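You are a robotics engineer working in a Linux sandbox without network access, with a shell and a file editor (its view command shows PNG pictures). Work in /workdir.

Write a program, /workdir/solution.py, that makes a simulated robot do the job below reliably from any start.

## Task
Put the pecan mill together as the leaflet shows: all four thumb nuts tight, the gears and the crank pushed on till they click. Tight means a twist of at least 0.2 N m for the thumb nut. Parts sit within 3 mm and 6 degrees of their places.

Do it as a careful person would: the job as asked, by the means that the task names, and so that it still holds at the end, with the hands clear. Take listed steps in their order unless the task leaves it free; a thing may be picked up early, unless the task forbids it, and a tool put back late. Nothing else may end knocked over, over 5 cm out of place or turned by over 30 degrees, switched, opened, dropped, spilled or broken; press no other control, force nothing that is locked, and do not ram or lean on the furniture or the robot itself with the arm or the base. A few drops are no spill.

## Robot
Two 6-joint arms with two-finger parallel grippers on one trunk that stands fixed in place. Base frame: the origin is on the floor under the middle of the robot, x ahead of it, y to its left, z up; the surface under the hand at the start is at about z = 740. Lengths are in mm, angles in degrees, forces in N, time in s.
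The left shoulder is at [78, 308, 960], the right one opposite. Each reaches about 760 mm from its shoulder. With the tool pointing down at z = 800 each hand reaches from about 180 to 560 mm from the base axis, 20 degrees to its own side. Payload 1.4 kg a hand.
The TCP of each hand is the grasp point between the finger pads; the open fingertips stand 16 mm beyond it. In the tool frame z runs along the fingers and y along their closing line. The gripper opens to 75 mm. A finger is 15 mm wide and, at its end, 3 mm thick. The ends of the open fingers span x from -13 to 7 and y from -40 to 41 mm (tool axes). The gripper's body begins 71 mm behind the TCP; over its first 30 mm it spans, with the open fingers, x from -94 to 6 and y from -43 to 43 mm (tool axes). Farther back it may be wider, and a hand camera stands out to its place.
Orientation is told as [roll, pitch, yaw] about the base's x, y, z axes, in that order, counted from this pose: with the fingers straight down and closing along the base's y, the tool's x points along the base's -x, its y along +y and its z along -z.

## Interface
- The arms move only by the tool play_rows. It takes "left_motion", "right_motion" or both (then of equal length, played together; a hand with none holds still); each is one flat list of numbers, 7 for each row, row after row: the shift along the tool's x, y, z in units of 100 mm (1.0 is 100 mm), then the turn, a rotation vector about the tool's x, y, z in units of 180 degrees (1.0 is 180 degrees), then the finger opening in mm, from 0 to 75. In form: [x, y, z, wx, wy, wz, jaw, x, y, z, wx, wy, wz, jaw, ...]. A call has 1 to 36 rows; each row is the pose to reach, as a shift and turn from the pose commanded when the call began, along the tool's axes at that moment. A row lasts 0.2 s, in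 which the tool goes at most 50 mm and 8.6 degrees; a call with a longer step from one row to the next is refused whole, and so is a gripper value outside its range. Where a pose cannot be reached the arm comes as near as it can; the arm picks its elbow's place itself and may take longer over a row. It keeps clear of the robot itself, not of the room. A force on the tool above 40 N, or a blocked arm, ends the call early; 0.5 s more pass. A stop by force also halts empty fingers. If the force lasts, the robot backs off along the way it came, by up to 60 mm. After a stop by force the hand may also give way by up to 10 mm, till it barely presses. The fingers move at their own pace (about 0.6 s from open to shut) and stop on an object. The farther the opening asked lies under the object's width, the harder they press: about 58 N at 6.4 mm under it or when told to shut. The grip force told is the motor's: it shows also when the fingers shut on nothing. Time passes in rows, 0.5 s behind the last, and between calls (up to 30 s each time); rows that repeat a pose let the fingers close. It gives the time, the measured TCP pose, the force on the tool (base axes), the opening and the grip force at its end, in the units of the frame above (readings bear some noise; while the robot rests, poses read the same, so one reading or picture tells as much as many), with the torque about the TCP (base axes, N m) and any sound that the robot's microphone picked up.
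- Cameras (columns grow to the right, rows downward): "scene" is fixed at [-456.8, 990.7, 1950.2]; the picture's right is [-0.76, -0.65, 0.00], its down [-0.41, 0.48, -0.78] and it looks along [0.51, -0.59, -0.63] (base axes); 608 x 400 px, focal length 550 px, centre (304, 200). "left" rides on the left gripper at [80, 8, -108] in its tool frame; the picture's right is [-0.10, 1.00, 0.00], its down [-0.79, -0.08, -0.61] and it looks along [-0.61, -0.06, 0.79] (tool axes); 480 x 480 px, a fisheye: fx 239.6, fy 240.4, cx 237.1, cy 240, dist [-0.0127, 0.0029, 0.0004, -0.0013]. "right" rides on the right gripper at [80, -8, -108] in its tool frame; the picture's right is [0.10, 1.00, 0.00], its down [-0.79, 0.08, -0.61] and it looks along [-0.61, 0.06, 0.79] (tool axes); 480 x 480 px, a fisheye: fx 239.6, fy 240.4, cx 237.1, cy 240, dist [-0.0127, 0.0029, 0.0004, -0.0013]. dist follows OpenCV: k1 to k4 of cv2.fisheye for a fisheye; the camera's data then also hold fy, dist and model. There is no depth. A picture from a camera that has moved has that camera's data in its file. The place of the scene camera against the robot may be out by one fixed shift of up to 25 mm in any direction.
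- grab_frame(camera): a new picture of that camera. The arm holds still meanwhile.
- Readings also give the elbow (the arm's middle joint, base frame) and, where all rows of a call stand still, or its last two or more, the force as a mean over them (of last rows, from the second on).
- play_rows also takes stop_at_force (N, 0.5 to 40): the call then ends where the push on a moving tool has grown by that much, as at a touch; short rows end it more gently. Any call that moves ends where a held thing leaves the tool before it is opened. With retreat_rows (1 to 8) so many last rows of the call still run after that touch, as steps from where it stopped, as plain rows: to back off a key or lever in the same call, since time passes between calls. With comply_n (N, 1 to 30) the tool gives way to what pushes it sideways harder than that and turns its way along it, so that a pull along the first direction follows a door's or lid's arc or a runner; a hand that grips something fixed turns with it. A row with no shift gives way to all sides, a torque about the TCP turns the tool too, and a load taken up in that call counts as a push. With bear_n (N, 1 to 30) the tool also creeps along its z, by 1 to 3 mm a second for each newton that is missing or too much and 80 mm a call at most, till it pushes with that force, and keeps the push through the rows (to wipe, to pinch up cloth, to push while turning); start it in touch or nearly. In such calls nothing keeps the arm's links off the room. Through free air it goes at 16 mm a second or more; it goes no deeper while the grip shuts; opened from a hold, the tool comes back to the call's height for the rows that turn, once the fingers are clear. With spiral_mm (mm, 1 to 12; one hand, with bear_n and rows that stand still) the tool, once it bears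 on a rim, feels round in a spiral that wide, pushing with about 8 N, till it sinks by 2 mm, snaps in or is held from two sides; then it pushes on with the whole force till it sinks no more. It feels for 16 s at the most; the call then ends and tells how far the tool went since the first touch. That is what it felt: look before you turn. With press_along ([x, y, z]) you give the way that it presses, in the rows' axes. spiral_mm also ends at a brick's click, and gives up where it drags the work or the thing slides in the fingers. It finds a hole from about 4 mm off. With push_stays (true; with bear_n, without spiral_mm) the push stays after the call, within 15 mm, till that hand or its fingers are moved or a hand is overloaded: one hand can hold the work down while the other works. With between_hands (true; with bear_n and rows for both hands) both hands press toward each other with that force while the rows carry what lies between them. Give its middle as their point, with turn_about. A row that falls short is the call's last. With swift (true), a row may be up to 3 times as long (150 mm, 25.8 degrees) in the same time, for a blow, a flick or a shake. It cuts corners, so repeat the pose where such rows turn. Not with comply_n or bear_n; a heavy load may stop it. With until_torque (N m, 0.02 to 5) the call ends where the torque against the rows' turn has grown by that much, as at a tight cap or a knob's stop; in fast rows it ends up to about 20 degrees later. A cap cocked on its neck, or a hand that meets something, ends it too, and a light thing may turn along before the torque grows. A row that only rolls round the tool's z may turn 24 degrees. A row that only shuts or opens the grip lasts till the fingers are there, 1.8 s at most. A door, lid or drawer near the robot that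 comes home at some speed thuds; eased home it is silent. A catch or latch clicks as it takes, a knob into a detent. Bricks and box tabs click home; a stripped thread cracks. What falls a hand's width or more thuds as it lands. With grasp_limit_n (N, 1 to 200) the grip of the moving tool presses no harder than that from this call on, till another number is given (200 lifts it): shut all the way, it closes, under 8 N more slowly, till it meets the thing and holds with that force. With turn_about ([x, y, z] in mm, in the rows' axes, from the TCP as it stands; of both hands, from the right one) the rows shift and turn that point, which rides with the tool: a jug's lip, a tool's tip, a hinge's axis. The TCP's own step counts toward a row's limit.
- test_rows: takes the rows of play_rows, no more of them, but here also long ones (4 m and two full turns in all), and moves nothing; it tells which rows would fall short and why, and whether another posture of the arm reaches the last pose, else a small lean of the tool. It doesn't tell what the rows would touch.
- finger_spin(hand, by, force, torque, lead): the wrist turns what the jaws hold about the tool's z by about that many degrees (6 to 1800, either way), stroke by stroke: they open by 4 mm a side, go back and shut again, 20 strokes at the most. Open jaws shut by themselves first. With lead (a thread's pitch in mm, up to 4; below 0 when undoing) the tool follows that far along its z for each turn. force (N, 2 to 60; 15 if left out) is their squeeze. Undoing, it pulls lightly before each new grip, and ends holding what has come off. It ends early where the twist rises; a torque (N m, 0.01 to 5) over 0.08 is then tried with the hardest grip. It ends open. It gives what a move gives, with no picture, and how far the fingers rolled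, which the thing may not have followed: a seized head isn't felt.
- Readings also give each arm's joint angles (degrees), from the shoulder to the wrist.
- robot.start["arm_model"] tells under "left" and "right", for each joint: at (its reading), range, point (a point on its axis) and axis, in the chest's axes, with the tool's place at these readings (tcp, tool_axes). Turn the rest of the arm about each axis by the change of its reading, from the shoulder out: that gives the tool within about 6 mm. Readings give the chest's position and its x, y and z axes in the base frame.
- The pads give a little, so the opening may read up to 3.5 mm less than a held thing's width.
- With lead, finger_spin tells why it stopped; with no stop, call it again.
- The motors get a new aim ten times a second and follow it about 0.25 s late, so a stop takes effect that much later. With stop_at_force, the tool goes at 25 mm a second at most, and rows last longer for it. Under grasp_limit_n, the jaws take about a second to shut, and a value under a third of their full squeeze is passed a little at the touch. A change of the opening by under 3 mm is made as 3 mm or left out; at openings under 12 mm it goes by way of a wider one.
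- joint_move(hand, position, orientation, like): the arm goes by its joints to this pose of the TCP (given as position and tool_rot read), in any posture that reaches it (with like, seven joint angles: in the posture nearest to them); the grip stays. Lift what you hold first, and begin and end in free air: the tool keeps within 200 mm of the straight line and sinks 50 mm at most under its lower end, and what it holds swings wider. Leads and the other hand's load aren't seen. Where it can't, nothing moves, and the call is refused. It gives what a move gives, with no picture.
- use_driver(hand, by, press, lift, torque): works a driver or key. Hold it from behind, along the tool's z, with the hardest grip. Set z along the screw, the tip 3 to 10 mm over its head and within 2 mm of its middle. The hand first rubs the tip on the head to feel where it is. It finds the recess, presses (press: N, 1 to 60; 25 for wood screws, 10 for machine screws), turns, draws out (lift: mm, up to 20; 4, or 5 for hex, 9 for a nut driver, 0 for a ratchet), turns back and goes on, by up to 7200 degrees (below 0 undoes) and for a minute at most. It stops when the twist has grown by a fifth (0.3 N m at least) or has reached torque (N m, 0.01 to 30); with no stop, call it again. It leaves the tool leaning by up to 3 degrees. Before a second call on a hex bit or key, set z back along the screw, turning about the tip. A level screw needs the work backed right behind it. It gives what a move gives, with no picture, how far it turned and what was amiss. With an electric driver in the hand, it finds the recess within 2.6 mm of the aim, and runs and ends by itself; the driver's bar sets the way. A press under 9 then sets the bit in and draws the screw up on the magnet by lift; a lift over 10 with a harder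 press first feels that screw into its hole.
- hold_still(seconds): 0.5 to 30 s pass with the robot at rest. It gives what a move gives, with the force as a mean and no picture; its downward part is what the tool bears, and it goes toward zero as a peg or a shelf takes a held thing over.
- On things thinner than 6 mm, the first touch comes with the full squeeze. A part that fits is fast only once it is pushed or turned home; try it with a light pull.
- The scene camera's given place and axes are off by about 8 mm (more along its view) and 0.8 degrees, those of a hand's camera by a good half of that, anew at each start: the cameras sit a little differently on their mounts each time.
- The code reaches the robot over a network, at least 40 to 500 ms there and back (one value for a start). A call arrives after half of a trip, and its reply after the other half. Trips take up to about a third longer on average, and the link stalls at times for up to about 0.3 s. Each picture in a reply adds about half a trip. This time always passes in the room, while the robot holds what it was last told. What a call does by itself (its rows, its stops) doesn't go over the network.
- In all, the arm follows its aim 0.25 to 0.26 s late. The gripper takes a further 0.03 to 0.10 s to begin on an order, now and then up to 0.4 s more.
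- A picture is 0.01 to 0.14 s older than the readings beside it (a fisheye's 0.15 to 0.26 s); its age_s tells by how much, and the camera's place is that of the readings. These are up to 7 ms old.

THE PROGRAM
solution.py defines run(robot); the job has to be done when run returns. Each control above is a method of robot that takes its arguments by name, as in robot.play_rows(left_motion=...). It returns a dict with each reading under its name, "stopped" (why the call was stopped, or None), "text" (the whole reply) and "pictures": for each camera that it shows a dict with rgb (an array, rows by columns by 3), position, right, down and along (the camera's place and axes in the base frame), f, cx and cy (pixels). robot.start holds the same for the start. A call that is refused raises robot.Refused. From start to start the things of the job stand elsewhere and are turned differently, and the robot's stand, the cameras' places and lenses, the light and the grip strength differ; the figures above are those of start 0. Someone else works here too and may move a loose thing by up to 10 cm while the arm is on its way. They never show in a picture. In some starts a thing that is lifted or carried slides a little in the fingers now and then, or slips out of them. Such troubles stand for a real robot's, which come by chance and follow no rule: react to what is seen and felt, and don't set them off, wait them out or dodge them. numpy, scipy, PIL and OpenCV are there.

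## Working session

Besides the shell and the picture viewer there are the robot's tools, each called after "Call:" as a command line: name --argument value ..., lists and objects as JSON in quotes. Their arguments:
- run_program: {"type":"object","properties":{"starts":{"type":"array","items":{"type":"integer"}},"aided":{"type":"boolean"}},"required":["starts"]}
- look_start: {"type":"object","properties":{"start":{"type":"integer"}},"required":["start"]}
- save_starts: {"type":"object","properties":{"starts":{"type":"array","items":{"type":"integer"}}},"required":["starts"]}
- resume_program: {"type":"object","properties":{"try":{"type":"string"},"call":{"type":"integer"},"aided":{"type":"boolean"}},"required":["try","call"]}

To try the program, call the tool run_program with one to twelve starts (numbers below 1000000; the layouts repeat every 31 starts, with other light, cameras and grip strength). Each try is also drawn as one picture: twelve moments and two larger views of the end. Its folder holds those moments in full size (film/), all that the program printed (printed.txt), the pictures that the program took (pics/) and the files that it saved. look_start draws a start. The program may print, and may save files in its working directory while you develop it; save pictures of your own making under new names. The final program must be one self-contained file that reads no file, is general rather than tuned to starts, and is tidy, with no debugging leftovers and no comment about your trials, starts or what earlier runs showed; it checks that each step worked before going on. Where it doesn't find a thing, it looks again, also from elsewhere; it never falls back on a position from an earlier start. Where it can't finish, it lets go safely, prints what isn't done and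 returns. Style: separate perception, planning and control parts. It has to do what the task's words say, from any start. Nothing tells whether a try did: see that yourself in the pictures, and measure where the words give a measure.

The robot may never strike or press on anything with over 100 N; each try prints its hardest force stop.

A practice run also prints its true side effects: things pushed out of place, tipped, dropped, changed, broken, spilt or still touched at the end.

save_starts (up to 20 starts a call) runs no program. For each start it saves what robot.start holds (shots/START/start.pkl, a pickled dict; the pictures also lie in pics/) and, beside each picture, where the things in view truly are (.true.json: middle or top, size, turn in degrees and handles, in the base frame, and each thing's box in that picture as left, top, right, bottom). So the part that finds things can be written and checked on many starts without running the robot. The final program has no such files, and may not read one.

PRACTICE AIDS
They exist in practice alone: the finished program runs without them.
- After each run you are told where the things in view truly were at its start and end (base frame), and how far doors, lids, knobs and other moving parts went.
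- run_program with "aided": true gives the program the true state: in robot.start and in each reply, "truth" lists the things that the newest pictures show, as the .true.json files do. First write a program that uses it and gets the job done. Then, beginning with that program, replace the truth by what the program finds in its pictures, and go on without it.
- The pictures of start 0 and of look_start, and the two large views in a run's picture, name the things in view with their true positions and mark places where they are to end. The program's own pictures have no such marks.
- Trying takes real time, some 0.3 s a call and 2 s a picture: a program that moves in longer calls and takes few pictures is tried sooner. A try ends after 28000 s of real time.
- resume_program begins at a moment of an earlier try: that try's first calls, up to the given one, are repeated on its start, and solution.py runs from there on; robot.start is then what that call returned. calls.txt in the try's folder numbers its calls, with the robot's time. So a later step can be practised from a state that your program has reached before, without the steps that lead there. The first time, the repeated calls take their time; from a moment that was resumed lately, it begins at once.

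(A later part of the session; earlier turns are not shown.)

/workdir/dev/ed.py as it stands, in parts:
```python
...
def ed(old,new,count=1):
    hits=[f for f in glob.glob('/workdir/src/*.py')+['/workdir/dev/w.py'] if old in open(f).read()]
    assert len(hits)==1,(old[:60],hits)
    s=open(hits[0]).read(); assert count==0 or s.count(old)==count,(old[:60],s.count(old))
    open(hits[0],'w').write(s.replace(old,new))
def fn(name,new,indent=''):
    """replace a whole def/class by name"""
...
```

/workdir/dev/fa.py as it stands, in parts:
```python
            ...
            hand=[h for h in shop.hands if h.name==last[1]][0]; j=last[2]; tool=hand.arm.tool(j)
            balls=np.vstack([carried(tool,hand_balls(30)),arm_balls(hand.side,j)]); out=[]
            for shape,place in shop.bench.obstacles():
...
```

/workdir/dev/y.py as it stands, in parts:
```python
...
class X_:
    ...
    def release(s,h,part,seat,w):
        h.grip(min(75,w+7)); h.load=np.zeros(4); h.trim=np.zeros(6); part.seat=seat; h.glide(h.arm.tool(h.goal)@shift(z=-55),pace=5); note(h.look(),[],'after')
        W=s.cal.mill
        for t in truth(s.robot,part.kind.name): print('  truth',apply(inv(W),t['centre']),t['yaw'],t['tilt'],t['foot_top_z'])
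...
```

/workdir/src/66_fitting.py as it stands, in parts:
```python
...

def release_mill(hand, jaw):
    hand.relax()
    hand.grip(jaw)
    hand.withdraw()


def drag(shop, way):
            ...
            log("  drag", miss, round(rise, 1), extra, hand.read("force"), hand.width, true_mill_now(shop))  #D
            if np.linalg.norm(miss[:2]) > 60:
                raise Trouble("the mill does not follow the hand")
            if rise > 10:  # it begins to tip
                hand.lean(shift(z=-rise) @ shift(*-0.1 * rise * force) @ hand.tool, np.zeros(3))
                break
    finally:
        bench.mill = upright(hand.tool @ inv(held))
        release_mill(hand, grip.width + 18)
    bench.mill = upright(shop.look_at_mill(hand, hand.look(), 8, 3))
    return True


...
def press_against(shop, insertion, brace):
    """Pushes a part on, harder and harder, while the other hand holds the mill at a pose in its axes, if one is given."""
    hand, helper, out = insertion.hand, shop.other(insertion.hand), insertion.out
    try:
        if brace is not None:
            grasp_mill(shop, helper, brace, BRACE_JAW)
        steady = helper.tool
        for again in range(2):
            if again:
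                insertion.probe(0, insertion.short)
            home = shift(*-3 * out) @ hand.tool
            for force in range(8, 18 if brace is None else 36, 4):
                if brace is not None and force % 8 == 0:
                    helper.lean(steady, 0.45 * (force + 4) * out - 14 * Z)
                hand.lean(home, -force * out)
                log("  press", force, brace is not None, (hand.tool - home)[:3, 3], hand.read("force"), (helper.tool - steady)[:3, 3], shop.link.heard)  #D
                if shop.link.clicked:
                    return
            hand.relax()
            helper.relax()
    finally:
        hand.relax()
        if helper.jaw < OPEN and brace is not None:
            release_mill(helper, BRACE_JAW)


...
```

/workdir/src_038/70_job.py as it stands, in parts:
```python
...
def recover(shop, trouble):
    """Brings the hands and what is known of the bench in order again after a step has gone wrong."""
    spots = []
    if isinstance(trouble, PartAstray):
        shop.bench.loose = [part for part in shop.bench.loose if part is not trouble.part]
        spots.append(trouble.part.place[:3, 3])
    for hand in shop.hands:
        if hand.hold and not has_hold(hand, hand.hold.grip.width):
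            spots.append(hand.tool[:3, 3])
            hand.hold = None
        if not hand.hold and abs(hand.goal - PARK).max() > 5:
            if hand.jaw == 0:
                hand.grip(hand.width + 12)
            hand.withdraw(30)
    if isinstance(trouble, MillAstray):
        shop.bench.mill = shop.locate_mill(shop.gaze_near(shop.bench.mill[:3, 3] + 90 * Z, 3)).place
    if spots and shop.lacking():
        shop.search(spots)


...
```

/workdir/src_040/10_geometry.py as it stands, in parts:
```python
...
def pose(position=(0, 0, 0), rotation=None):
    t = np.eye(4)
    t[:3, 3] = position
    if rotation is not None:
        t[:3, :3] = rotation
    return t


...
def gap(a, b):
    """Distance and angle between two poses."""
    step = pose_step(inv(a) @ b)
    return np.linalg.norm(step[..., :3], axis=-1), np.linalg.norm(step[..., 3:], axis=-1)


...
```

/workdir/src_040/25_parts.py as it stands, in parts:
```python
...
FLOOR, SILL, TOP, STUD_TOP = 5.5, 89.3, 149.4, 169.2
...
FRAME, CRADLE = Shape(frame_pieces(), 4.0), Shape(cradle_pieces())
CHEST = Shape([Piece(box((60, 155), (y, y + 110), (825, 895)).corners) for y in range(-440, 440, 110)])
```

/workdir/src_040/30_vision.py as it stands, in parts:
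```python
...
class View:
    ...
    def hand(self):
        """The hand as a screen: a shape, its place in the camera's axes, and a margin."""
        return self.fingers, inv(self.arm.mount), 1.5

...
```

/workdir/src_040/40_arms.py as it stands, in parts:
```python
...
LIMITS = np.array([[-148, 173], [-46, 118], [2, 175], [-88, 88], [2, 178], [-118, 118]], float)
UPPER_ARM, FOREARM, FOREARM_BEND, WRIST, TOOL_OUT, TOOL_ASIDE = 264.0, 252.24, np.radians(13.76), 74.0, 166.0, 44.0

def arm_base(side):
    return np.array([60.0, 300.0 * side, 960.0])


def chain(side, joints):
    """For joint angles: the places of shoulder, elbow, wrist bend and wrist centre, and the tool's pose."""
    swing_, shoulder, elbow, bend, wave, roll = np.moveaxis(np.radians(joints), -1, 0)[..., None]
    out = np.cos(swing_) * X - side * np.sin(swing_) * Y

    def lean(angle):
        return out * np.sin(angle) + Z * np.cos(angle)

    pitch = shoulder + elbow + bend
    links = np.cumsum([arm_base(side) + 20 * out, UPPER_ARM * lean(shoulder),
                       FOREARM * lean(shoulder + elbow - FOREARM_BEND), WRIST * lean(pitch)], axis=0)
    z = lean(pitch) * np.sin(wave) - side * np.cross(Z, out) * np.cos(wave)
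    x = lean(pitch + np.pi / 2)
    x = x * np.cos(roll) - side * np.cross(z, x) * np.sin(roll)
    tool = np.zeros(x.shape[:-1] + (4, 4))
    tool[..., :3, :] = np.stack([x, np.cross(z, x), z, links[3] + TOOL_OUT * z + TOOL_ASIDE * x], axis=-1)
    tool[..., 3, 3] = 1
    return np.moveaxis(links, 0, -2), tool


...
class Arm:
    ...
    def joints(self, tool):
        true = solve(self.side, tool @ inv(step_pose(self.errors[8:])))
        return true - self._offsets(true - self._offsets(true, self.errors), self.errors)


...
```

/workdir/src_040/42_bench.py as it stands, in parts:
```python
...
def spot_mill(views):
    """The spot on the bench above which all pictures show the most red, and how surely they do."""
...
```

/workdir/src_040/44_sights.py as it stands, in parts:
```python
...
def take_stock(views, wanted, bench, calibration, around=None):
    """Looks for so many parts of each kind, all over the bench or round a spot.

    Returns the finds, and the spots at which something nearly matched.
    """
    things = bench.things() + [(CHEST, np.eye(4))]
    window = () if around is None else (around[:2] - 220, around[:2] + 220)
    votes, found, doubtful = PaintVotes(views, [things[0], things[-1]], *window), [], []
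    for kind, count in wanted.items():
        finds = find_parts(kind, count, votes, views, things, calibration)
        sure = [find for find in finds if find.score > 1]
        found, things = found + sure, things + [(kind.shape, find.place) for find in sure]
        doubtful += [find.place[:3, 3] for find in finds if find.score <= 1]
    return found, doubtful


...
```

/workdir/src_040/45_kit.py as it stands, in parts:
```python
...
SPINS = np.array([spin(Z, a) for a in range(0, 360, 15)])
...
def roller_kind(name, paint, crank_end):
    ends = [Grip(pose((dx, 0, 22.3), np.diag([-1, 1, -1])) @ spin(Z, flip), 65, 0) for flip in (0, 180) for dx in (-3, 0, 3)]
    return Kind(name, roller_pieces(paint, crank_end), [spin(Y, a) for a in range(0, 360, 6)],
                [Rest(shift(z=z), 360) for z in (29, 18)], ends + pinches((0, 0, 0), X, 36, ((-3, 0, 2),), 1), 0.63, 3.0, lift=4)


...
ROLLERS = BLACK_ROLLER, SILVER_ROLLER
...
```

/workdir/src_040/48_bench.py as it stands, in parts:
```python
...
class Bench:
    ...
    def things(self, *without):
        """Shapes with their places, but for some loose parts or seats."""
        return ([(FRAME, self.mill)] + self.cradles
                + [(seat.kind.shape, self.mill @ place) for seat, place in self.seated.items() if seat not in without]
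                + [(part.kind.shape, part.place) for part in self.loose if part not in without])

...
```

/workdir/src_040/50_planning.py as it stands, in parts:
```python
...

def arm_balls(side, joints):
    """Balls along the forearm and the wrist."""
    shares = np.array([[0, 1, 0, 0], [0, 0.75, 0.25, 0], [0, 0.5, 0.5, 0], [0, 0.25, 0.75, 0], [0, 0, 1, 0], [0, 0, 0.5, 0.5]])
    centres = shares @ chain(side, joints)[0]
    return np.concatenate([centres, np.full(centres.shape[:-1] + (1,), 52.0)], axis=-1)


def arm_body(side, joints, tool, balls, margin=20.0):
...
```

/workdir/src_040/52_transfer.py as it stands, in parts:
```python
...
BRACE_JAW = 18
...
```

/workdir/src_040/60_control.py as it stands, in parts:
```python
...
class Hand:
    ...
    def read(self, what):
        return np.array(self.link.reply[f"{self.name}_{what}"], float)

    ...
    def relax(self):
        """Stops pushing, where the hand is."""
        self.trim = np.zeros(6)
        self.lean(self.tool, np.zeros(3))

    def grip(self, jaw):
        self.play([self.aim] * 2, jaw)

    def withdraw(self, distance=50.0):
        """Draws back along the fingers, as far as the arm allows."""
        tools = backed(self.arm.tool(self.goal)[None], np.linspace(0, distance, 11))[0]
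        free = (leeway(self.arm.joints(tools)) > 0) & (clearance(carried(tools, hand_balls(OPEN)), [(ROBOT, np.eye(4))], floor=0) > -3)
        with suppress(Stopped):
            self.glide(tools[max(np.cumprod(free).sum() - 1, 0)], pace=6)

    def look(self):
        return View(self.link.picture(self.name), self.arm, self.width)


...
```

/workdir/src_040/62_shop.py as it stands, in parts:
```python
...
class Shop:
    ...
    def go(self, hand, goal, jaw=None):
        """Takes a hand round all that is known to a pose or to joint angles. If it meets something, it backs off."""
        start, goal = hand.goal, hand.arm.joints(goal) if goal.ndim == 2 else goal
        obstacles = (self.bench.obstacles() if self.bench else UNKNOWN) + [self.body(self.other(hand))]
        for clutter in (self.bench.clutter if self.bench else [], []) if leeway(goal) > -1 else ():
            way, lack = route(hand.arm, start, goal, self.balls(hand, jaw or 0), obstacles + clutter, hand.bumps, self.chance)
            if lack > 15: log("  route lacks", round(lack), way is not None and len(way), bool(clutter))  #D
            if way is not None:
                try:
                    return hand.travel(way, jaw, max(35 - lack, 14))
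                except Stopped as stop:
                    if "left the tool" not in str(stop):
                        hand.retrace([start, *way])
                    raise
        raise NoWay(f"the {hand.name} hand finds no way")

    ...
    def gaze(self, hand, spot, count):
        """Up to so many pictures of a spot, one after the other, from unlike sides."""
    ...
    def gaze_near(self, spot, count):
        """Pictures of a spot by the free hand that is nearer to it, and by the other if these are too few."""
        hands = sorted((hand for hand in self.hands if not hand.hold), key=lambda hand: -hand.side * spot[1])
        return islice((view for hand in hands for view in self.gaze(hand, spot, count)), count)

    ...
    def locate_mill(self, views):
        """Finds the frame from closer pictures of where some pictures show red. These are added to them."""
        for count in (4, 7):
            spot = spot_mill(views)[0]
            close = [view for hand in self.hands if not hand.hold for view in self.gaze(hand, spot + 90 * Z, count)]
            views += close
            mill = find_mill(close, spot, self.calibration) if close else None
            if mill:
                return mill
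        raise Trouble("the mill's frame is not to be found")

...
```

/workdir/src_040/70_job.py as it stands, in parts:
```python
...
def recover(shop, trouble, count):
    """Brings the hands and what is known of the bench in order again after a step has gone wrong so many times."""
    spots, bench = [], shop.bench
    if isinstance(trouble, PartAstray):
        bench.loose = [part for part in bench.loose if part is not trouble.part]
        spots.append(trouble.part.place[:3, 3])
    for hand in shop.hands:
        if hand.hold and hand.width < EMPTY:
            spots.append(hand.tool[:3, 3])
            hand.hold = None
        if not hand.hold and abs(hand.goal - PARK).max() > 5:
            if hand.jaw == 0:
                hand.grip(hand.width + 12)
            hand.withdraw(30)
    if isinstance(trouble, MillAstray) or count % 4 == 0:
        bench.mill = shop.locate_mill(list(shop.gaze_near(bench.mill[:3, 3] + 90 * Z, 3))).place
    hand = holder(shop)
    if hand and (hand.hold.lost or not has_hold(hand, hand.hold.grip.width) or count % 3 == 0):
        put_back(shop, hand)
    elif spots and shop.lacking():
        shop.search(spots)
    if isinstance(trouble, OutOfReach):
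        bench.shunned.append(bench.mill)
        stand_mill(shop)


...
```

```bash
cd /workdir; cat src/43_finder.py; cat dev/w.py
```

```text
# ---------------------------------------------------------------- perception: finding parts

PAINTS = ("grey", "silver", "black", "white", "blue", "brass", "brown", "wooden")
LAYERS = np.array([4.0, 13.0, 22.0, 31.0, 42.0])
CELL = 4.0


def ramp(value, zero, one):
    return np.clip((value - zero) / (one - zero), 0, 1)


def paint_maps(view, window=np.s_[:, :]):
    """For each pixel and each of the paints, how well they agree: from 0 to 255."""
    light, red, blue = cv2.split(view.tint(window))
    rgb = np.float32(view.rgb[window]) + 8
    bluish = np.maximum(ramp(blue, 0.4, 0.55), ramp(rgb[..., 2] / rgb[..., 0], 1.1, 1.3) * ramp(red, -0.15, -0.25))
    grey = ramp(blue, 0.05, 0.15) * ramp(blue, 0.55, 0.42) * ramp(red, -0.01, -0.08)
    black = np.maximum(grey * ramp(light, 0.0, -0.35), ramp(light, -0.7, -1.1) * ramp(blue, -0.3, -0.1) * ramp(red, 0.25, 0.1))
    white = ramp(blue, 0.02, 0.11) * (1 - bluish) * ramp(red, 0.01, -0.05) * ramp(light, -0.7, -0.25)
    brown = ramp(red + 0.55 * blue, 0.02, 0.06) * ramp(light, -0.05, -0.2) * ramp(red, 0.35, 0.25) * ramp(blue, -0.2, -0.08)
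    wooden = ramp(abs(light), 0.12, 0.35) * ramp(blue, 0.13, 0.06) * ramp(blue, -0.6, -0.4) * ramp(red, 0.4, 0.3)
    return np.uint8(255 * np.dstack([grey, grey, black, white, bluish, ramp(blue, -0.3, -0.55), brown, wooden]))


def sight_lines(view, screens, rim=0):
    """The pixels that are taken neither by the hand nor by the screens (shapes with their places on the bench)."""
    mask, there = np.zeros_like(view.open_sight, np.uint8), inv(view.camera)
    for shape, place in screens:
        mask |= silhouette(view, shape, there @ place)
    return view.open_sight & (cv2.dilate(mask, np.ones((2 * rim + 1,) * 2)) == 0)


@lru_cache(maxsize=None)
def stencils(kind, rest):
    """For each turn of a lying part, weights on the cells round it: for its paints inside it, against them beside it."""
    place, period = kind.rests[rest]
    half = int(np.hypot(*apply(place, kind.shape.corners)[:, :2].T).max() / CELL) + 5
    grid = np.stack(np.meshgrid(*[CELL * np.arange(-half, half + 1)] * 2, LAYERS, indexing="ij"), axis=-1)
    coats = {paint: Shape([Piece(p.corners) for p in kind.shape.pieces if p.paint == paint])
             for paint in {p.paint for p in kind.shape.pieces} - {None}}
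    found = {}
    for yaw in np.arange(0, max(period, 1), 15 if half < 22 else 10):
        points = apply(inv(spin(Z, yaw) @ place), grid.reshape(-1, 3))
        found[yaw] = []
        for paint, coat in coats.items():
            depth = coat.depth(points).reshape(grid.shape[:-1])
            inside = ramp(depth, 1.5, -1.5)
            beside = (depth.min(axis=2, keepdims=True) > 7) & (depth < 15) & inside.any(axis=(0, 1))
            weights = (inside / inside.sum() - beside / beside.sum()) / len(coats)
            found[yaw] += [(PAINTS.index(paint), layer, np.float32(weights[..., layer]))
                           for layer in range(len(LAYERS)) if weights[..., layer].any()]
    return found


Guess = namedtuple("Guess", "score kind place usual")


class PaintVotes:
    """For cells above a stretch of the bench, the share of the pictures that show each paint there."""

    def __init__(self, views, screens, low=(100, -720), high=(900, 720)):
        self.grid = bench_grid(CELL, TABLE + LAYERS, low, high).astype(np.float32)
        votes, seen = np.zeros(self.grid.shape[:-1] + (len(PAINTS),), np.float32), np.float32(0.02)
        for view in views:
            points = apply(np.float32(inv(view.camera)), self.grid)
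            pixels = view.project(points)
            weight = view.sample(pixels, np.uint8(sight_lines(view, screens)))
            weight *= (250 / np.linalg.norm(points, axis=-1)) ** 4
            votes += weight[..., None] * view.sample(pixels, paint_maps(view))
            seen = seen + weight
        self.shares = np.ascontiguousarray((votes / (255 * seen[..., None])).transpose(3, 2, 0, 1))

    def guesses(self, kind, count):
        """The likeliest spots for a kind of part; for each the ways that it may lie there, the best first."""
        ways = [(rest, yaw) for rest in range(len(kind.rests)) for yaw in stencils(kind, rest)]
        scores = np.array([sum(cv2.filter2D(self.shares[paint, layer], -1, weights)
                               for paint, layer, weights in stencils(kind, rest)[yaw]) for rest, yaw in ways])
        best = scores.max(axis=0)
        peaks = np.argwhere((best >= cv2.dilate(best, np.ones((9, 9)))) & (best > 0.1))
        for i, j in peaks[np.argsort(-best[tuple(peaks.T)])[:count]]:
            near = np.s_[max(i - 4, 0):i + 5, max(j - 4, 0):j + 5]
            spots = self.grid[near][:, :, 0, :2].reshape(-1, 2)
            guesses = [Guess(score[near].max(), kind, flat_pose(*spots[score[near].argmax()], yaw, TABLE) @ kind.rests[rest].place,
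                             rest == 0)
                       for (rest, yaw), score in zip(ways, scores)]
            yield sorted((g for g in guesses if g.score > 0.6 * best[i, j]), key=lambda g: -g.score)


def screens_for(view, things):
    there = inv(view.camera)
    return [view.hand] + [(shape, there @ place, 1.0) for shape, place in things]


def near_things(things, spot, reach=170):
    return [(shape, place) for shape, place in things if np.linalg.norm(apply(place, shape.centre) - spot) < shape.radius + reach]


def best_views(views, shape, place, things, count):
    """The pictures that show a thing the largest and least hidden."""
    points = apply(place, shape.centre + 0.6 * (shape.corners[::len(shape.corners) // 8] - shape.centre))
    rated = []
    for view in views:
        camera = view.camera
        clear = view.sample(view.project(apply(inv(camera), points)), np.uint8(view.open_sight))[:] > 0
        for screen, at in things:
            clear &= ~screen.hides(apply(inv(at), points), apply(inv(at), camera[:3, 3]), 3.0)
        rated.append(clear.mean() ** 2 / np.linalg.norm(camera[:3, 3] - points.mean(axis=0)))
    return [views[k] for k in np.argsort(rated)[::-1][:count] if rated[k] > 1 / 900]


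def paint_match(view, shape, place, screens):
    """By how much more a shape's paints show within its outline than round it."""
    whole = silhouette(view, shape, place)
    window = cv2.dilate(whole, np.ones((13, 13)))
    x, y, w, h = cv2.boundingRect(window)
    crop, sight = np.s_[y:y + h, x:x + w], view.open_sight.copy()
    for screen, at, _ in screens[1:]:
        sight &= (silhouette(view, screen, at) == 0) | (at[2, 3] > place[2, 3])
    around = (window > cv2.dilate(whole, np.ones((5, 5))))[crop] & sight[crop]
    if not around.any():
        return 0.0
    maps, matches = paint_maps(view, crop) / 255, []
    for paint in {p.paint for p in shape.pieces} - {None}:
        within = (silhouette(view, shape, place, [p for p in shape.pieces if p.paint == paint]) & sight)[crop] > 0
        if within.any():
            shown = maps[..., PAINTS.index(paint)]
            matches.append(shown[within].mean() - shown[around].mean())
    return np.mean(matches or [0.0])


Find = namedtuple("Find", "score kind place sightings")


def measure(kind, start, views, screens, calibration):
    """Fits a lying part in several pictures at once, and rates how well it matches them: above 1 is a match."""
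    shape, place = kind.shape, start
    doubts = [calibration.doubt(view, start) for view in views]
    for reach, sideways, yaw in ((9, 6, 6), (4, 1.5, 1.5)):
        loose = bench_doubt(place, sideways, min(sideways, kind.lift), yaw)
        fits = [search_shape(view, shape, inv(view.camera) @ place, doubt + loose, hidden, reach)
                for view, doubt, hidden in zip(views, doubts, screens)]
        measures = [(view.camera @ fit.place, (fit_noise(fit) + doubt) / (fit.score + 0.01) ** 2)
                    for view, fit, doubt in zip(views, fits, doubts)]
        place = merge(start, bench_doubt(start, 20, kind.lift, 20, 0.02), measures)
        if np.mean(sorted(fit.score for fit in fits)[-3:]) < 0.55 * kind.pass_mark:
            return Find(0.0, kind, start, [])
    best = sorted(zip(views, fits, screens), key=lambda seen: -seen[1].score)[:3]
    score = np.mean([fit.score + 0.3 * paint_match(view, shape, fit.place, hidden) for view, fit, hidden in best])
    return Find(score / kind.pass_mark, kind, place, list(zip(views, fits)))


def examine(guesses, views, things, calibration):
    """Tries the ways that a part may lie at a spot against the edges in the best pictures."""
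    kind, spot = guesses[0].kind, guesses[0].place
    things = near_things(things, spot[:3, 3])
    views = best_views(views, kind.shape, spot, things, 5)
    if len(views) < 2:
        return Find(0.0, kind, spot, [])
    screens = [screens_for(view, things) for view in views]

    def promise(guess):
        return 0.5 * guess.score + 0.05 * guess.usual + np.mean([
            likely_shifts(view, kind.shape, inv(view.camera) @ guess.place, hidden, 9, 1)[0][1]
            for view, hidden in zip(views[:3], screens)])

    rivals, finds = sorted(guesses[:24], key=promise, reverse=True) if len(guesses) > 1 else guesses, []
    while rivals and len(finds) < 3 and (not finds or finds[0][0].score > 0):
        finds.append((measure(kind, rivals[0].place, views, screens, calibration), rivals[0]))
        rivals = [g for g in rivals if gap(g.place, finds[-1][1].place @ kind.turns)[1].min() > 40]
    return max(finds, key=lambda tried: tried[0].score * (1 + 0.04 * tried[1].usual))[0]


def overlaps(kind, place, things):
    core = apply(place, kind.shape.centre + 0.7 * (kind.balls[:, :3] - kind.shape.centre))
    return any(np.mean(shape.depth(apply(inv(at), core)) < 7) > 0.3 for shape, at in near_things(things, place[:3, 3], 60))


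def find_parts(kind, count, votes, views, things, calibration):
    """Up to so many matches or near matches for a kind of part, apart from the things that are known."""
    finds = []
    for guesses in votes.guesses(kind, 8 + 4 * count):
        taken = things + [(kind.shape, find.place) for find in finds if find.score > 1.08]
        if len(taken) == len(things) + count:
            break
        if not overlaps(kind, guesses[0].place, taken):
            finds.append(examine(guesses, views, taken, calibration))
    chosen = []
    for find in sorted(finds, key=lambda find: -find.score):
        if find.score > 0.75 and not overlaps(kind, find.place, things + [(kind.shape, other.place) for other in chosen]):
            chosen.append(find)
    return chosen[:count]


def bare_share(views, screens):
    """For each cell of the bench, the share of the pictures that show nothing there but wood or the screens."""
    grid = bench_grid(CELL)[:, :, 0]
    votes = seen = 0.1
    for view in views:
        light, red, blue = cv2.split(view.tint(np.s_[:, :]))
        rough = cv2.morphologyEx(light, cv2.MORPH_GRADIENT, np.ones((3, 3)))
        bare = ramp(rough, 0.22, 0.12) * ramp(abs(blue + 0.05), 0.2, 0.13) * ramp(abs(red + 0.5 * blue), 0.07, 0.04)
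        points = apply(inv(view.camera), grid)
        pixels = view.project(points)
        weight = view.sample(pixels, np.uint8(sight_lines(view, screens, 5))) * np.minimum(1, 330 / np.linalg.norm(points, axis=-1)) ** 4
        votes, seen = votes + weight * view.sample(pixels, cv2.erode(bare, np.ones((3, 3)))), seen + weight
    return votes / seen
# dev wrapper
import pickle,time,traceback,glob,io,sys
np.set_printoptions(precision=1,suppress=True,linewidth=250)
class DEV: calls=0; t=0; pics=0; shop=None; truth={}; resume=None; skip=(); aided=False; last=None
class DevStop(BaseException): pass
def count_call(reply):
    DEV.calls+=1
    if reply: DEV.t=reply['time']; DEV.t0=getattr(DEV,'t0',DEV.t)
    if reply and DEV.t-DEV.t0>getattr(DEV,'limit',2700): raise DevStop('time')
def _f(x):
    if isinstance(x,(list,tuple)): return '['+' '.join(_f(y) for y in x)+']'
    if isinstance(x,np.ndarray): return '['+' '.join(f'{v:.1f}' for v in x.ravel())+']'
    return str(x)
def log(*a,trace=False):
    s=f'{DEV.t:5.0f} '+' '.join(_f(x) for x in a)
    if trace: s+=' @'+'>'.join(f.name for f in traceback.extract_tb(sys.exc_info()[2])[1:])
    open('log.txt','a').write(s+'\n')
    if a[0]=='TROUBLE':
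        DEV.troubles=getattr(DEV,'troubles',0)+1
        if DEV.troubles>getattr(DEV,'patience',9): raise DevStop('troubles')
def note(v,tag,*items):
    im=cv2.resize(np.clip(v.rgb[:,:,::-1]*1.15,0,255).astype(np.uint8),None,fx=2,fy=2,interpolation=cv2.INTER_CUBIC)
    for k,it in enumerate(items):
        p,t=visible_edges(v,it[0],it[1],it[2] if len(it)>2 else ())
        for u,w in (v.project(apply(it[1],p))+.5)*2-.5: cv2.circle(im,(int(u*8),int(w*8)),5,[(0,255,0),(255,255,0),(255,0,255)][k%3],-1,cv2.LINE_AA,3)
    cv2.putText(im,f'{DEV.t:.0f} {tag}',(5,25),0,.8,(255,255,255),2); cv2.imwrite(f'n{DEV.t:04.0f}_{DEV.pics:03d}.jpg',im,[1,80]); DEV.pics+=1
def _truth(shop,names):
    if not DEV.aided: return []
    DEV.calls+=1; t=shop.link.robot.grab_frame(camera='scene')['truth']; t=t['things'] if isinstance(t,dict) else t
    return [x for x in t if any(n in x['name'] for n in names)]
def true_mill_now(shop): return [(t['centre'],t['yaw'],t['tilt']) for t in _truth(shop,['mill frame'])]
def true_seat(shop,seat,stop):
    T=_truth(shop,['mill frame',seat.kind.name]); f=[t for t in T if 'frame' in t['name']]
    if not f: return ''
    W=flat_pose(*f[0]['centre'][:2],f[0]['yaw'],740)@shift(0,4,0); want=apply(stop,seat.kind.shape.centre)
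    c=[(apply(inv(W),t['centre']),round(wrap(t['yaw']-f[0]['yaw'])),t['tilt'],t['foot_top_z']) for t in T if t is not f[0]]
    return ['TRUE',min(c,key=lambda c:np.linalg.norm(c[0]-want))] if c else ''
def true_nut(shop,seat): return true_seat(shop,seat,seat.place)
def _named():
    G=globals(); N={n:v for n,v in G.items() if isinstance(v,(Kind,Seat,Shape))}
    for k,s in enumerate(LEAFLET): N[f'L{k}']=s
    for n,v in list(N.items()):
        if isinstance(v,Kind): N[n+'.shape']=v.shape
    N.update({n:v for n,v in G.items() if isinstance(v,type)and v.__module__==Kind.__module__}); return N
def _save(shop,k):
    ids={id(v):n for n,v in _named().items()}; ids[id(shop.link.robot)]='robot'
    class P(pickle.Pickler):
        def persistent_id(s,o): return ids.get(id(o))
    r=shop.link.reply; shop.link.reply={k:v for k,v in r.items() if k not in('pictures','truth')}
    import zlib; b=io.BytesIO(); P(b).dump((shop,DEV.calls)); open(f'state{k:02d}.z','wb').write(zlib.compress(b.getvalue(),1)); shop.link.reply=r
def _load(robot,fn):
    import zlib; N=_named(); N['robot']=robot
    class U(pickle.Unpickler):
        def persistent_load(s,n): return N[n]
    return U(io.BytesIO(zlib.decompress(open(fn,'rb').read()))).load()
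def dev_begin(robot,shop,left):
    DEV.aided='truth' in robot.start; DEV.n=len(left)
    if DEV.resume:
        run_,k=DEV.resume; shop,DEV.calls=_load(robot,glob.glob(f'/workdir/runs/{run_}*/state{k:02d}.z')[0]); left=left[k:]
    return shop,left
def dev_step(shop,left):
    while left[0][1].__name__ in DEV.skip and len(left)>1: left.pop(0)
    k=DEV.n-len(left); log('STEP',k,left[0][0],'calls',DEV.calls,'cpu',round(time.process_time()))
    if k: _save(shop,k)
    if k==getattr(DEV,'until',99): dev_end(shop); raise Trouble('dev stop')
def dev_attempt(shop,left):
    try: attempt(shop,*left[0][1:])
    except Trouble as e:
        log('FAILED',left[0][0],e); _print('FAILED',left[0][0],str(e)[:80]); DEV.troubles=0; DEV.failed=getattr(DEV,'failed',0)+1
        if DEV.failed>2 or not shop.bench: raise
    left.pop(0); return True
def dev_end(shop):
    import resource; log('END cpu',round(time.process_time()),'MB',resource.getrusage(0).ru_maxrss//1024)
_print=print
def print(*a):
    if not str(a[0]).startswith('Trying'): _print(str(a[0])[:(160 if not str(a[0]).startswith(' ') else 700)])
_Shop=Shop; _run=run
def run(robot):
    global Shop
    if DEV.resume:
        i=Shop.__init__; Shop.__init__=lambda s,r:None
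    try: _run(robot)
    except DevStop as e: log('DEVSTOP',e); print('DEVSTOP',e); dev_end(None)
    except Exception: log('CRASH',traceback.format_exc()); print(traceback.format_exc()[-600:])
```

```bash
cd /workdir; cat dev/mouth.py; python3 dev/mouth.py 040 nut | head -60; grep -h "  press" runs/040_start119/log.txt runs/040_start128/log.txt | head -24
```

```text
import re,glob,sys,numpy as np,collections
D=collections.defaultdict(list)
for f in sorted(glob.glob(f'/workdir/runs/{sys.argv[1]}*/log.txt')):
    kind=None; shut=None
    for l in open(f):
        m=re.search(r'insert (.*) (left|right) z \[(.*)\]',l)
        if m: kind=m.group(1); z=m.group(3); hand=m.group(2)
        m=re.search(r'take .* z \[(.*)\]',l)
        if m: tz=m.group(1)
        m=re.search(r'shut \[(.*?)\]',l)
        if m: shut=np.array(m.group(1).split(),float)
        m=re.search(r'held .*\[(.*?)\]',l)
        if m: held=np.array(m.group(1).split(),float)
        m=re.search(r' mill .*\[(.*?)\]',l)
        if m: mill=np.array(m.group(1).split(),float)
        m=re.search(r'mouth \[(.*?)\] \[TRUE \[\[(.*?)\]',l)
        if m:
            e=np.array(m.group(2).split(),float)-np.array(m.group(1).split(),float)
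            if abs(e).max()<20: D[kind].append(e)
            if len(sys.argv)>2 and sys.argv[2] in kind: print(f[-11:-8],l[:5],hand[0],'err',e.round(1),'shut',shut[[0,2]],'held',held[[0,2]],'mill',mill[:3],'tz',tz.split()[-1])
for k,v in D.items(): v=np.array(v); print(k,len(v),v.mean(0).round(1),v.std(0).round(1))
119  1115 l err [-0.4 -1.4  2.6] shut [ 0.5 -0.8] held [-0.3  0.1] mill [-0.5  3.7  2.1] tz -0.9
119  1414 r err [3.  2.6 0.2] shut [ 0.2 -0.6] held [1. 1.] mill [ 0.7 -1.   1.8] tz -0.8
119  1748 l err [ -1.9  87.5 -20.7] shut [0. 1.] held [-0.2  0.8] mill [-0.1  0.6  0.9] tz -0.6
119  2058 r err [-0.6  0.8 -0.2] shut [ 0.5 -0.5] held [-0.6  0.6] mill [-1.1 -1.7  2.1] tz -0.6
120  1003 l err [-1.7 -2.9  2.8] shut [-0.4 -0.5] held [-0.3  0.9] mill [-1.   0.1  1.6] tz -0.8
120  1345 r err [ 2.   6.1 -0.4] shut [1.6 0.2] held [0.5 0.6] mill [ 0.3  2.1 -0.2] tz -0.9
120  1701 l err [ -0.4  87.3 -24.1] shut [ 0.1 -1.3] held [-0.8  0. ] mill [-1.8  1.3  1.5] tz -0.6
120  1985 r err [ 0.3  1.3 -0.5] shut [1.4 0.5] held [0.9 0.5] mill [-1.7  0.1  1.6] tz -0.9
121  1077 l err [-4.   3.8  1.8] shut [ 0.3 -0.1] held [1.5 0.7] mill [ 0.  -0.8 -2. ] tz -0.6
121  1135 l err [1.  0.8 0.1] shut [ 0.3 -0.1] held [1.4 1.5] mill [ 1.6 -0.8 -2.4] tz -0.6
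121  1414 r err [0.  0.2 1.5] shut [1.3 0.3] held [-1.2 -0.6] mill [0.8 0.5 0.4] tz -0.8
121  1755 l err [-0.9  0.5  1.5] shut [-0.2  0.9] held [0.3 0.3] mill [ 2.4 -2.8 -0.6] tz -0.8
121  2016 r err [ 2.6 -1.9  1.1] shut [2.  0.7] held [-0.3  1.3] mill [ 0.5 -0.1  0.1] tz -0.6
122  3075 l err [-4.7 -1.8  1.3] shut [ 0.9 -2.1] held [0.4 1.7] mill [-1.  -1.7  0.2] tz -0.8
122  3349 r err [-0.2 -2.2  1.1] shut [ 0.1 -0.8] held [ 1.  -0.2] mill [ 0.3 -3.4 -2.1] tz -0.6
122  3712 l err [-3.  -0.5 -1.2] shut [0.7 0.3] held [-0.   1.6] mill [ 2.6 -2.5 -0.6] tz -0.6
122  3851 l err [-0.2 -0.3 -0.5] shut [0.4 0.4] held [0.2 0.4] mill [ 2.4 -3.4 -0.6] tz -0.8
122  4120 r err [-2.4  2.1 -0.1] shut [1.8 0.6] held [-0.1 -0.6] mill [ 1.4 -4.4 -1.3] tz -0.6
123  1051 l err [-5.5 -1.4  1.9] shut [-1.3 -1. ] held [1.1 2. ] mill [-2.4 -0.3  0.7] tz -0.8
124  1157 l err [1.7 2.1 1.6] shut [ 0.7 -0.8] held [-0.3  0.2] mill [-0.6  1.3  1. ] tz -0.8
124  1526 r err [ 5.  -0.1  1.5] shut [ 0.1 -0.4] held [0.1 1. ] mill [ 0.6 -2.3  0.7] tz -0.8
124  1787 r err [  3.6  90.5 -26.9] shut [-0.1 -0.3] held [-0.2  1. ] mill [-1.  -1.8  2.4] tz -0.9
124  2081 l err [2.1 4.3 1.5] shut [0.6 0.9] held [-0.8 -1.5] mill [-2.6 -0.8  0.5] tz -0.6
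125  1258 r err [-1.7 -1.5 -0.9] shut [0.4 0.7] held [-0.1 -0.2] mill [ 3.4  2.2 -2.2] tz -0.9
125  1563 r err [0.8 0.8 0.4] shut [ 1.9 -1.1] held [ 0.1 -0.1] mill [-0.6  2.   1.9] tz -0.8
125  1824 r err [4.  0.8 1.9] shut [-1.  -2.8] held [-1.7  0.2] mill [1.1 1.7 0.8] tz -0.9
125  2088 r err [ 1.8 -1.9  0.9] shut [-0.8 -4.1] held [ 0.2 -0.1] mill [ 1.8 -0.9 -0.2] tz -0.9
126  1602 l err [-3.7  3.8  3.8] shut [ 0.5 -1.3] held [0.1 1.5] mill [-0.8  1.8  1.5] tz -0.9
126  1923 r err [-150.3   -0.7  -25.3] shut [0.7 4.2] held [-0.4  0. ] mill [-3.2 -1.2  0. ] tz -0.6
126  2320 l err [-0.5  6.4  0.7] shut [-0.2  0.2] held [0.6 1.6] mill [ 1.4 -0.5  2.9] tz -0.6
127  1794 l err [ 1.7 -1.5  0.9] shut [ 0.2 -0.8] held [-0.1  0.1] mill [ 2.  -1.8 -1.5] tz -0.6
127  2099 r err [2.4 1.8 0.1] shut [1.4 0.3] held [-0.2  0.6] mill [-1.1 -2.  -1.4] tz -0.8
127  2377 l err [0.  1.4 0.8] shut [1.  1.2] held [0.2 0.5] mill [ 1.3 -1.7 -0.1] tz -0.8
127  2668 r err [0.8 0.3 1.3] shut [ 1.3 -0.5] held [ 0.4 -0.2] mill [-1.  -3.   1.7] tz -0.9
128  1033 r err [  51.2  109.  -176. ] shut [1.9 0.4] held [-0.8 -1.4] mill [ 4.  -2.6  2.4] tz -0.9
128  1443 r err [-0.2 -1.1  0.3] shut [0.3 0.3] held [ 0.4 -0.1] mill [ 0.8 -2.6  2.4] tz -0.9
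128  1716 r err [147.9  88.9 -22.7] shut [0.4 1.4] held [-0.   0.3] mill [ 1.9 -2.1  1.9] tz -0.9
128  2120 r err [-2.6 -1.  -1. ] shut [1.1 1.4] held [ 0.3 -0.5] mill [-1.  -1.2  2.3] tz -0.8
129   901 l err [-0.4 -5.1  2.3] shut [ 0.8 -0.8] held [-1.3 -0. ] mill [1.5 2.1 0.2] tz -0.6
129  1202 l err [-0.5 -0.2  1.3] shut [ 0.9 -1.1] held [-0.4  0. ] mill [ 1.8 -2.7  0.6] tz -0.9
129  1310 l err [-0.6 -1.4  2. ] shut [ 0.9 -1.1] held [-0.4 -0.1] mill [ 1.7 -2.2  0.9] tz -0.9
129  1682 l err [-0.6 -1.8  1.5] shut [ 0.1 -2. ] held [0.7 0.2] mill [ 1.8 -2.3  0.9] tz -0.9
129  1747 l err [ 1.6 -1.2  2.9] shut [ 0.1 -2. ] held [0.8 0.1] mill [2.3 1.  0.7] tz -0.9
129  2142 l err [ 0.  -2.3  1.8] shut [ 1.  -1.7] held [0.9 0.6] mill [ 2.5 -3.   0.9] tz -0.9
129  2204 l err [ 0.6 -1.6  1.6] shut [ 1.  -1.7] held [0.9 0.6] mill [ 2.4 -2.7  0.9] tz -0.9
129  2531 r err [ 4.3 -0.4  1. ] shut [ 0.8 -0.1] held [0.2 0.9] mill [-1.1  1.7  0.9] tz -0.9
129  2820 r err [ 3.3 -2.7  1.7] shut [0.4 0.6] held [1.1 0.1] mill [-0.7 -1.2  1.5] tz -0.6
130  2628 l err [-1.   0.8  2.8] shut [-0.8  0.1] held [-0.7  0.7] mill [ 3.9 -2.3  2.3] tz -0.6
130  2915 r err [ 1.   0.9 -1. ] shut [0.7 0. ] held [1.  0.8] mill [-1.1  1.4 -0.3] tz -0.8
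130  3185 r err [ -1.2  87.8 -27. ] shut [-0.1  1.2] held [1.1 0.5] mill [ 0.8 -0.4  2. ] tz -0.9
130  3473 r err [ 1.2  1.9 -0.2] shut [1.7 0.6] held [0.4 0.4] mill [ 0.4 -1.  -0.4] tz -0.8
catch box 13 [-0.5  0.8  1.3] [2.7 1.6 1.6]
white bearing 23 [-0.2  1.2  0. ] [1.1 1.1 0.8]
black roller 11 [-0.1  1.9  0.7] [0.8 0.5 0.9]
silver roller 12 [-0.1  1.2 -0.6] [1.3 3.6 1.6]
blue bearing 25 [0.  0.6 0.4] [1.1 1.3 1.2]
hopper 13 [-0.3  0.7 -0.3] [0.8 1.8 1.1]
thumb nut 44 [0.1 0.2 1. ] [2.3 2.3 1.2]
black gear 5 [ 1.  -0.4  1.6] [1.3 1.1 1.6]
brass gear 7 [-0.5  0.2  0.3] [1.8 1.2 1.7]
 2445   press 8 True [1.2 -0.1 0.3] [-2.0 9.7 0.3] [-5.1 3.0 -3.2] 
 2447   press 12 True [0.9 -1.2 0.3] [-0.5 11.5 0.4] [-5.1 3.0 -3.1] 
 2451   press 16 True [0.9 -2.2 0.6] [-1.1 14.9 -0.1] [-5.4 4.0 -2.7] 
 2453   press 20 True [0.9 -3.6 0.9] [-1.1 18.9 0.2] [-5.4 4.0 -2.7] heard: snap
 2550   press 8 True [1.7 0.9 -0.1] [-2.8 10.7 -0.1] [-4.5 2.9 -2.4] 
 2552   press 12 True [1.6 0.3 0.3] [-2.3 12.2 -0.7] [-4.6 2.8 -2.5] 
 2556   press 16 True [1.0 -1.1 0.1] [-0.5 16.0 -2.0] [-5.4 3.9 -2.3] heard: snap
 2744   press 8 True [0.7 0.1 0.4] [-2.6 7.0 -0.7] [-5.0 2.9 -2.9] 
 2746   press 12 True [1.4 -1.1 1.0] [-1.1 12.5 -0.8] [-5.0 2.9 -2.9] 
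 2750   press 16 True [0.9 -2.9 1.0] [-0.9 14.8 -1.5] [-5.4 4.1 -2.5] heard: snap
 2581   press 8 True [-1.5 -0.0 0.8] [-1.8 6.2 -0.5] [-2.8 1.2 -1.7] 
 2583   press 12 True [-1.2 -0.9 1.2] [-3.2 9.6 -0.1] [-2.8 1.1 -1.8] 
 2587   press 16 True [-0.8 -1.6 1.6] [-3.7 14.2 0.0] [-3.6 2.3 -1.6] 
 2588   press 20 True [-0.7 -3.1 2.2] [-3.2 16.4 -1.0] [-3.6 2.2 -1.7] heard: snap
 2706   press 8 True [0.3 -1.1 2.4] [-1.6 6.7 -1.8] [-2.8 1.1 -2.3] 
 2708   press 12 True [0.9 -2.2 2.3] [-2.3 9.4 -0.5] [-2.8 1.0 -2.4] 
 2712   press 16 True [1.3 -2.8 2.8] [-2.4 12.7 -2.0] [-3.7 2.0 -2.3] 
 2714   press 20 True [1.5 -4.1 3.8] [-2.7 13.8 -4.3] [-3.7 2.0 -2.3] heard: snap
 2829   press 8 True [-1.2 -3.9 1.4] [0.4 1.4 -2.1] [-3.2 1.2 -2.1] 
 2831   press 12 True [0.8 -7.8 3.2] [-1.0 1.1 -2.5] [-3.2 1.2 -2.1] 
 2834   press 16 True [1.0 -8.4 3.5] [-2.1 5.4 -3.3] [-3.4 2.1 -1.9] 
 2836   press 20 True [1.2 -9.1 3.8] [-1.4 6.6 -2.8] [-3.7 1.9 -2.0] 
 2840   press 24 True [1.9 -9.6 3.7] [-3.2 11.1 -2.3] [-4.1 3.2 -1.7] 
 2842   press 28 True [2.0 -10.2 4.2] [-2.8 12.8 -2.9] [-4.1 3.2 -1.7] heard: snap
```

```bash
cd /workdir; cat > /tmp/e1.py <<'EOF'
exec(open('/workdir/dev/ed.py').read())
# F: wrist motor
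ed('''UPPER_ARM, FOREARM, FOREARM_BEND, WRIST, TOOL_OUT, TOOL_ASIDE = 264.0, 252.24, np.radians(13.76), 74.0, 166.0, 44.0''',
'''UPPER_ARM, FOREARM, FOREARM_BEND, WRIST, MOTOR = 264.0, 252.24, np.radians(13.76), 74.0, 72.0
TOOL_OUT, TOOL_ASIDE = 166.0, 44.0''')
ed('''the places of shoulder, elbow, wrist bend and wrist centre, and the tool's pose.''','''the places of shoulder, elbow, wrist bend, wrist centre and wrist motor, and the tool's pose.''')
ed('''    links = np.cumsum([arm_base(side) + 20 * out, UPPER_ARM * lean(shoulder),
                       FOREARM * lean(shoulder + elbow - FOREARM_BEND), WRIST * lean(pitch)], axis=0)''',
'''    links = np.cumsum([arm_base(side) + 20 * out, UPPER_ARM * lean(shoulder), FOREARM * lean(shoulder + elbow - FOREARM_BEND),
                       WRIST * lean(pitch), MOTOR * lean(pitch - np.pi / 2)], axis=0)''')
fn('arm_balls','''
def arm_balls(side, joints):
    """Balls along the forearm and the wrist, and round the wrist's motor."""
    stations, radii = (1, 1.25, 1.5, 1.75, 2, 2.5, 3.5, 4), (52, 52, 52, 52, 52, 52, 36, 37)
    centres = np.maximum(1 - abs(np.subtract.outer(stations, range(5))), 0) @ chain(side, joints)[0]
    return np.concatenate([centres, np.broadcast_to(np.c_[list(radii)], centres.shape[:-1] + (1,))], axis=-1)
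''')
# G
ed('''        self.trim = np.zeros(6)
        self.lean(self.tool, np.zeros(3))
''','''        self.trim = np.zeros(6)
        with suppress(Stopped):
            self.lean(self.tool, np.zeros(3))
''')
ed('''    def look(self):
        return View''','''    def release(self, jaw):
        """Lets go of something that stands firm, and draws back."""
        self.relax()
        with suppress(Stopped):
            self.grip(jaw)
        self.withdraw()

    def look(self):
        return View''')
fn('release_mill','')
ed('release_mill(hand, grip.width + 18)','hand.release(grip.width + 18)')
ed('release_mill(helper, BRACE_JAW)','helper.release(BRACE_JAW)')
ed('''        start, goal = hand.goal, hand.arm.joints(goal) if goal.ndim == 2 else goal
''','''        if hand.jaw == 0 and not hand.hold:
            hand.release(hand.width + 12)
        start, goal = hand.goal, hand.arm.joints(goal) if goal.ndim == 2 else goal
''')
# B
ed('''        """Finds the frame from closer pictures of where some pictures show red. These are added to them."""
        for count in (4, 7):
            spot = spot_mill(views)[0]
            close = [view for hand in self.hands if not hand.hold for view in self.gaze(hand, spot + 90 * Z, count)]
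''','''        """Finds the frame from closer pictures of where some pictures show red, or of where it was. These are added to them."""
        for count in (4, 7):
            spot = spot_mill(views)[0] if views else self.bench.mill[:3, 3]
            target = spot + (TOP if self.bench else 90) * Z
            close = [view for hand in self.hands if not hand.hold for view in self.gaze(hand, target, count)]
''')
ed('''    if isinstance(trouble, MillAstray) or count % 4 == 0:
        bench.mill = shop.locate_mill(list(shop.gaze_near(bench.mill[:3, 3] + 90 * Z, 3))).place
''','''    if isinstance(trouble, MillAstray):
        ways = shop.locate_mill([]).place @ SPINS[::12]  # seated parts hide what tells its front from its back
        bench.mill = ways[gap(bench.mill, ways)[1].argmin()]
''')
# D
ed('pose((dx, 0, 22.3)','pose((dx, 0, 23.5)')
# J
ed('''    things = bench.things() + [(CHEST, np.eye(4))]
    window =''','''    things = [thing for thing in bench.things() if thing[0] is not CRADLE or not set(ROLLERS) & set(wanted)] + [(CHEST, np.eye(4))]
    window =''')
EOF
python3 /tmp/e1.py; grep -n "chain(" src/*.py | grep "\[0\]"; ls runs/040_start119 | grep -v "^n[0-9]" | tr '\n' ' '; ls runs/040_start119/pics | head -5; cat dev/st.py; cat dev/tl.sh; grep -n "class View" -A32 src/30_vision.py
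```

```text
src/50_planning.py:22:    centres = np.maximum(1 - abs(np.subtract.outer(stations, range(5))), 0) @ chain(side, joints)[0]
calls.txt film film.png log.txt pics printed.txt solution.py state01.z state02.z state03.z state04.z state05.z state06.z state07.z state08.z state09.z state10.z state11.z state12.z state13.z state14.z state15.z state16.z state17.z state18.z state19.z state20.z state21.z state22.z state23.z 000_left.json
000_left.png
000_right.json
000_right.png
000_scene.json
# load a dev state offline:  shop=state('033_start96',2)
import sys,glob,types,os
os.chdir('/workdir')
M=types.ModuleType('solution'); sys.modules['solution']=M
src='\n'.join(open(f).read() for f in sorted(glob.glob('/workdir/src/*.py')))+open('/workdir/dev/w.py').read()
exec(compile(src,'sol','exec'),globals())
def log(*a,**k): print(*[_f(x) for x in a])
def note(*a): pass
print=_print
def state(run,k): return _load(None,glob.glob(f'/workdir/runs/{run}*/state{k:02d}.z')[0])[0]
#!/bin/bash
# tl.sh run from to  : log lines between times, without the dull ones
awk -v a=$2 -v b=$3 '$1>=a && $1<=b' /workdir/runs/$1/log.txt | grep -v -E "^\s*[0-9]+\s+(${4:-stroke|in|drag|out}) " | cut -c1-${5:-170}
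12:class View:
13-    """One picture of a hand's fisheye. Points are given in the camera's axes: right, down, along."""
14-
15-    def __init__(self, picture, arm, width):
16-        self.rgb = cv2.GaussianBlur(np.asarray(picture["rgb"], np.uint8), (0, 0), 0.7)
17-        self.focal = np.array([picture["f"], picture["fy"]])
18-        self.centre = np.array([picture["cx"], picture["cy"]])
19-        self.dist = picture["dist"]
20-        self.size = np.array(self.rgb.shape[1::-1])
21-        self.arm, self.joints = arm, solve(arm.side, camera_pose(picture) @ inv(arm.told_mount))
22-        self.fingers = hand_shape(round(width))
23-
24-    @property
25-    def camera(self):
26-        return self.arm.tool(self.joints) @ self.arm.mount
27-
28-    @property
29-    def hand(self):
30-        """The hand as a screen: a shape, its place in the camera's axes, and a margin."""
31-        return self.fingers, inv(self.arm.mount), 1.5
32-
33-    @cached_property
34-    def open_sight(self):
35-        """The pixels that lie within the lens's circle and are not taken by the hand."""
36-        mask = cv2.dilate(silhouette(self, *self.hand[:2]), np.ones((7, 7))) == 0
37-        pixels = pixel_grid(*self.size)
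38-        return mask & self.covers(pixels) & (self.rays(pixels) @ self.arm.mount[2, :3] > 0.2)
39-
40-    def on_plane(self, pixels, z=TABLE):
41-        """Where the rays of pixels meet a level plane; far away for rays that do not."""
42-        camera = self.camera
43-        rays = self.rays(pixels) @ camera[:3, :3].T
44-        return camera[:3, 3] + rays * ((z - camera[2, 3]) / np.minimum(rays[..., 2:], -0.02))
```

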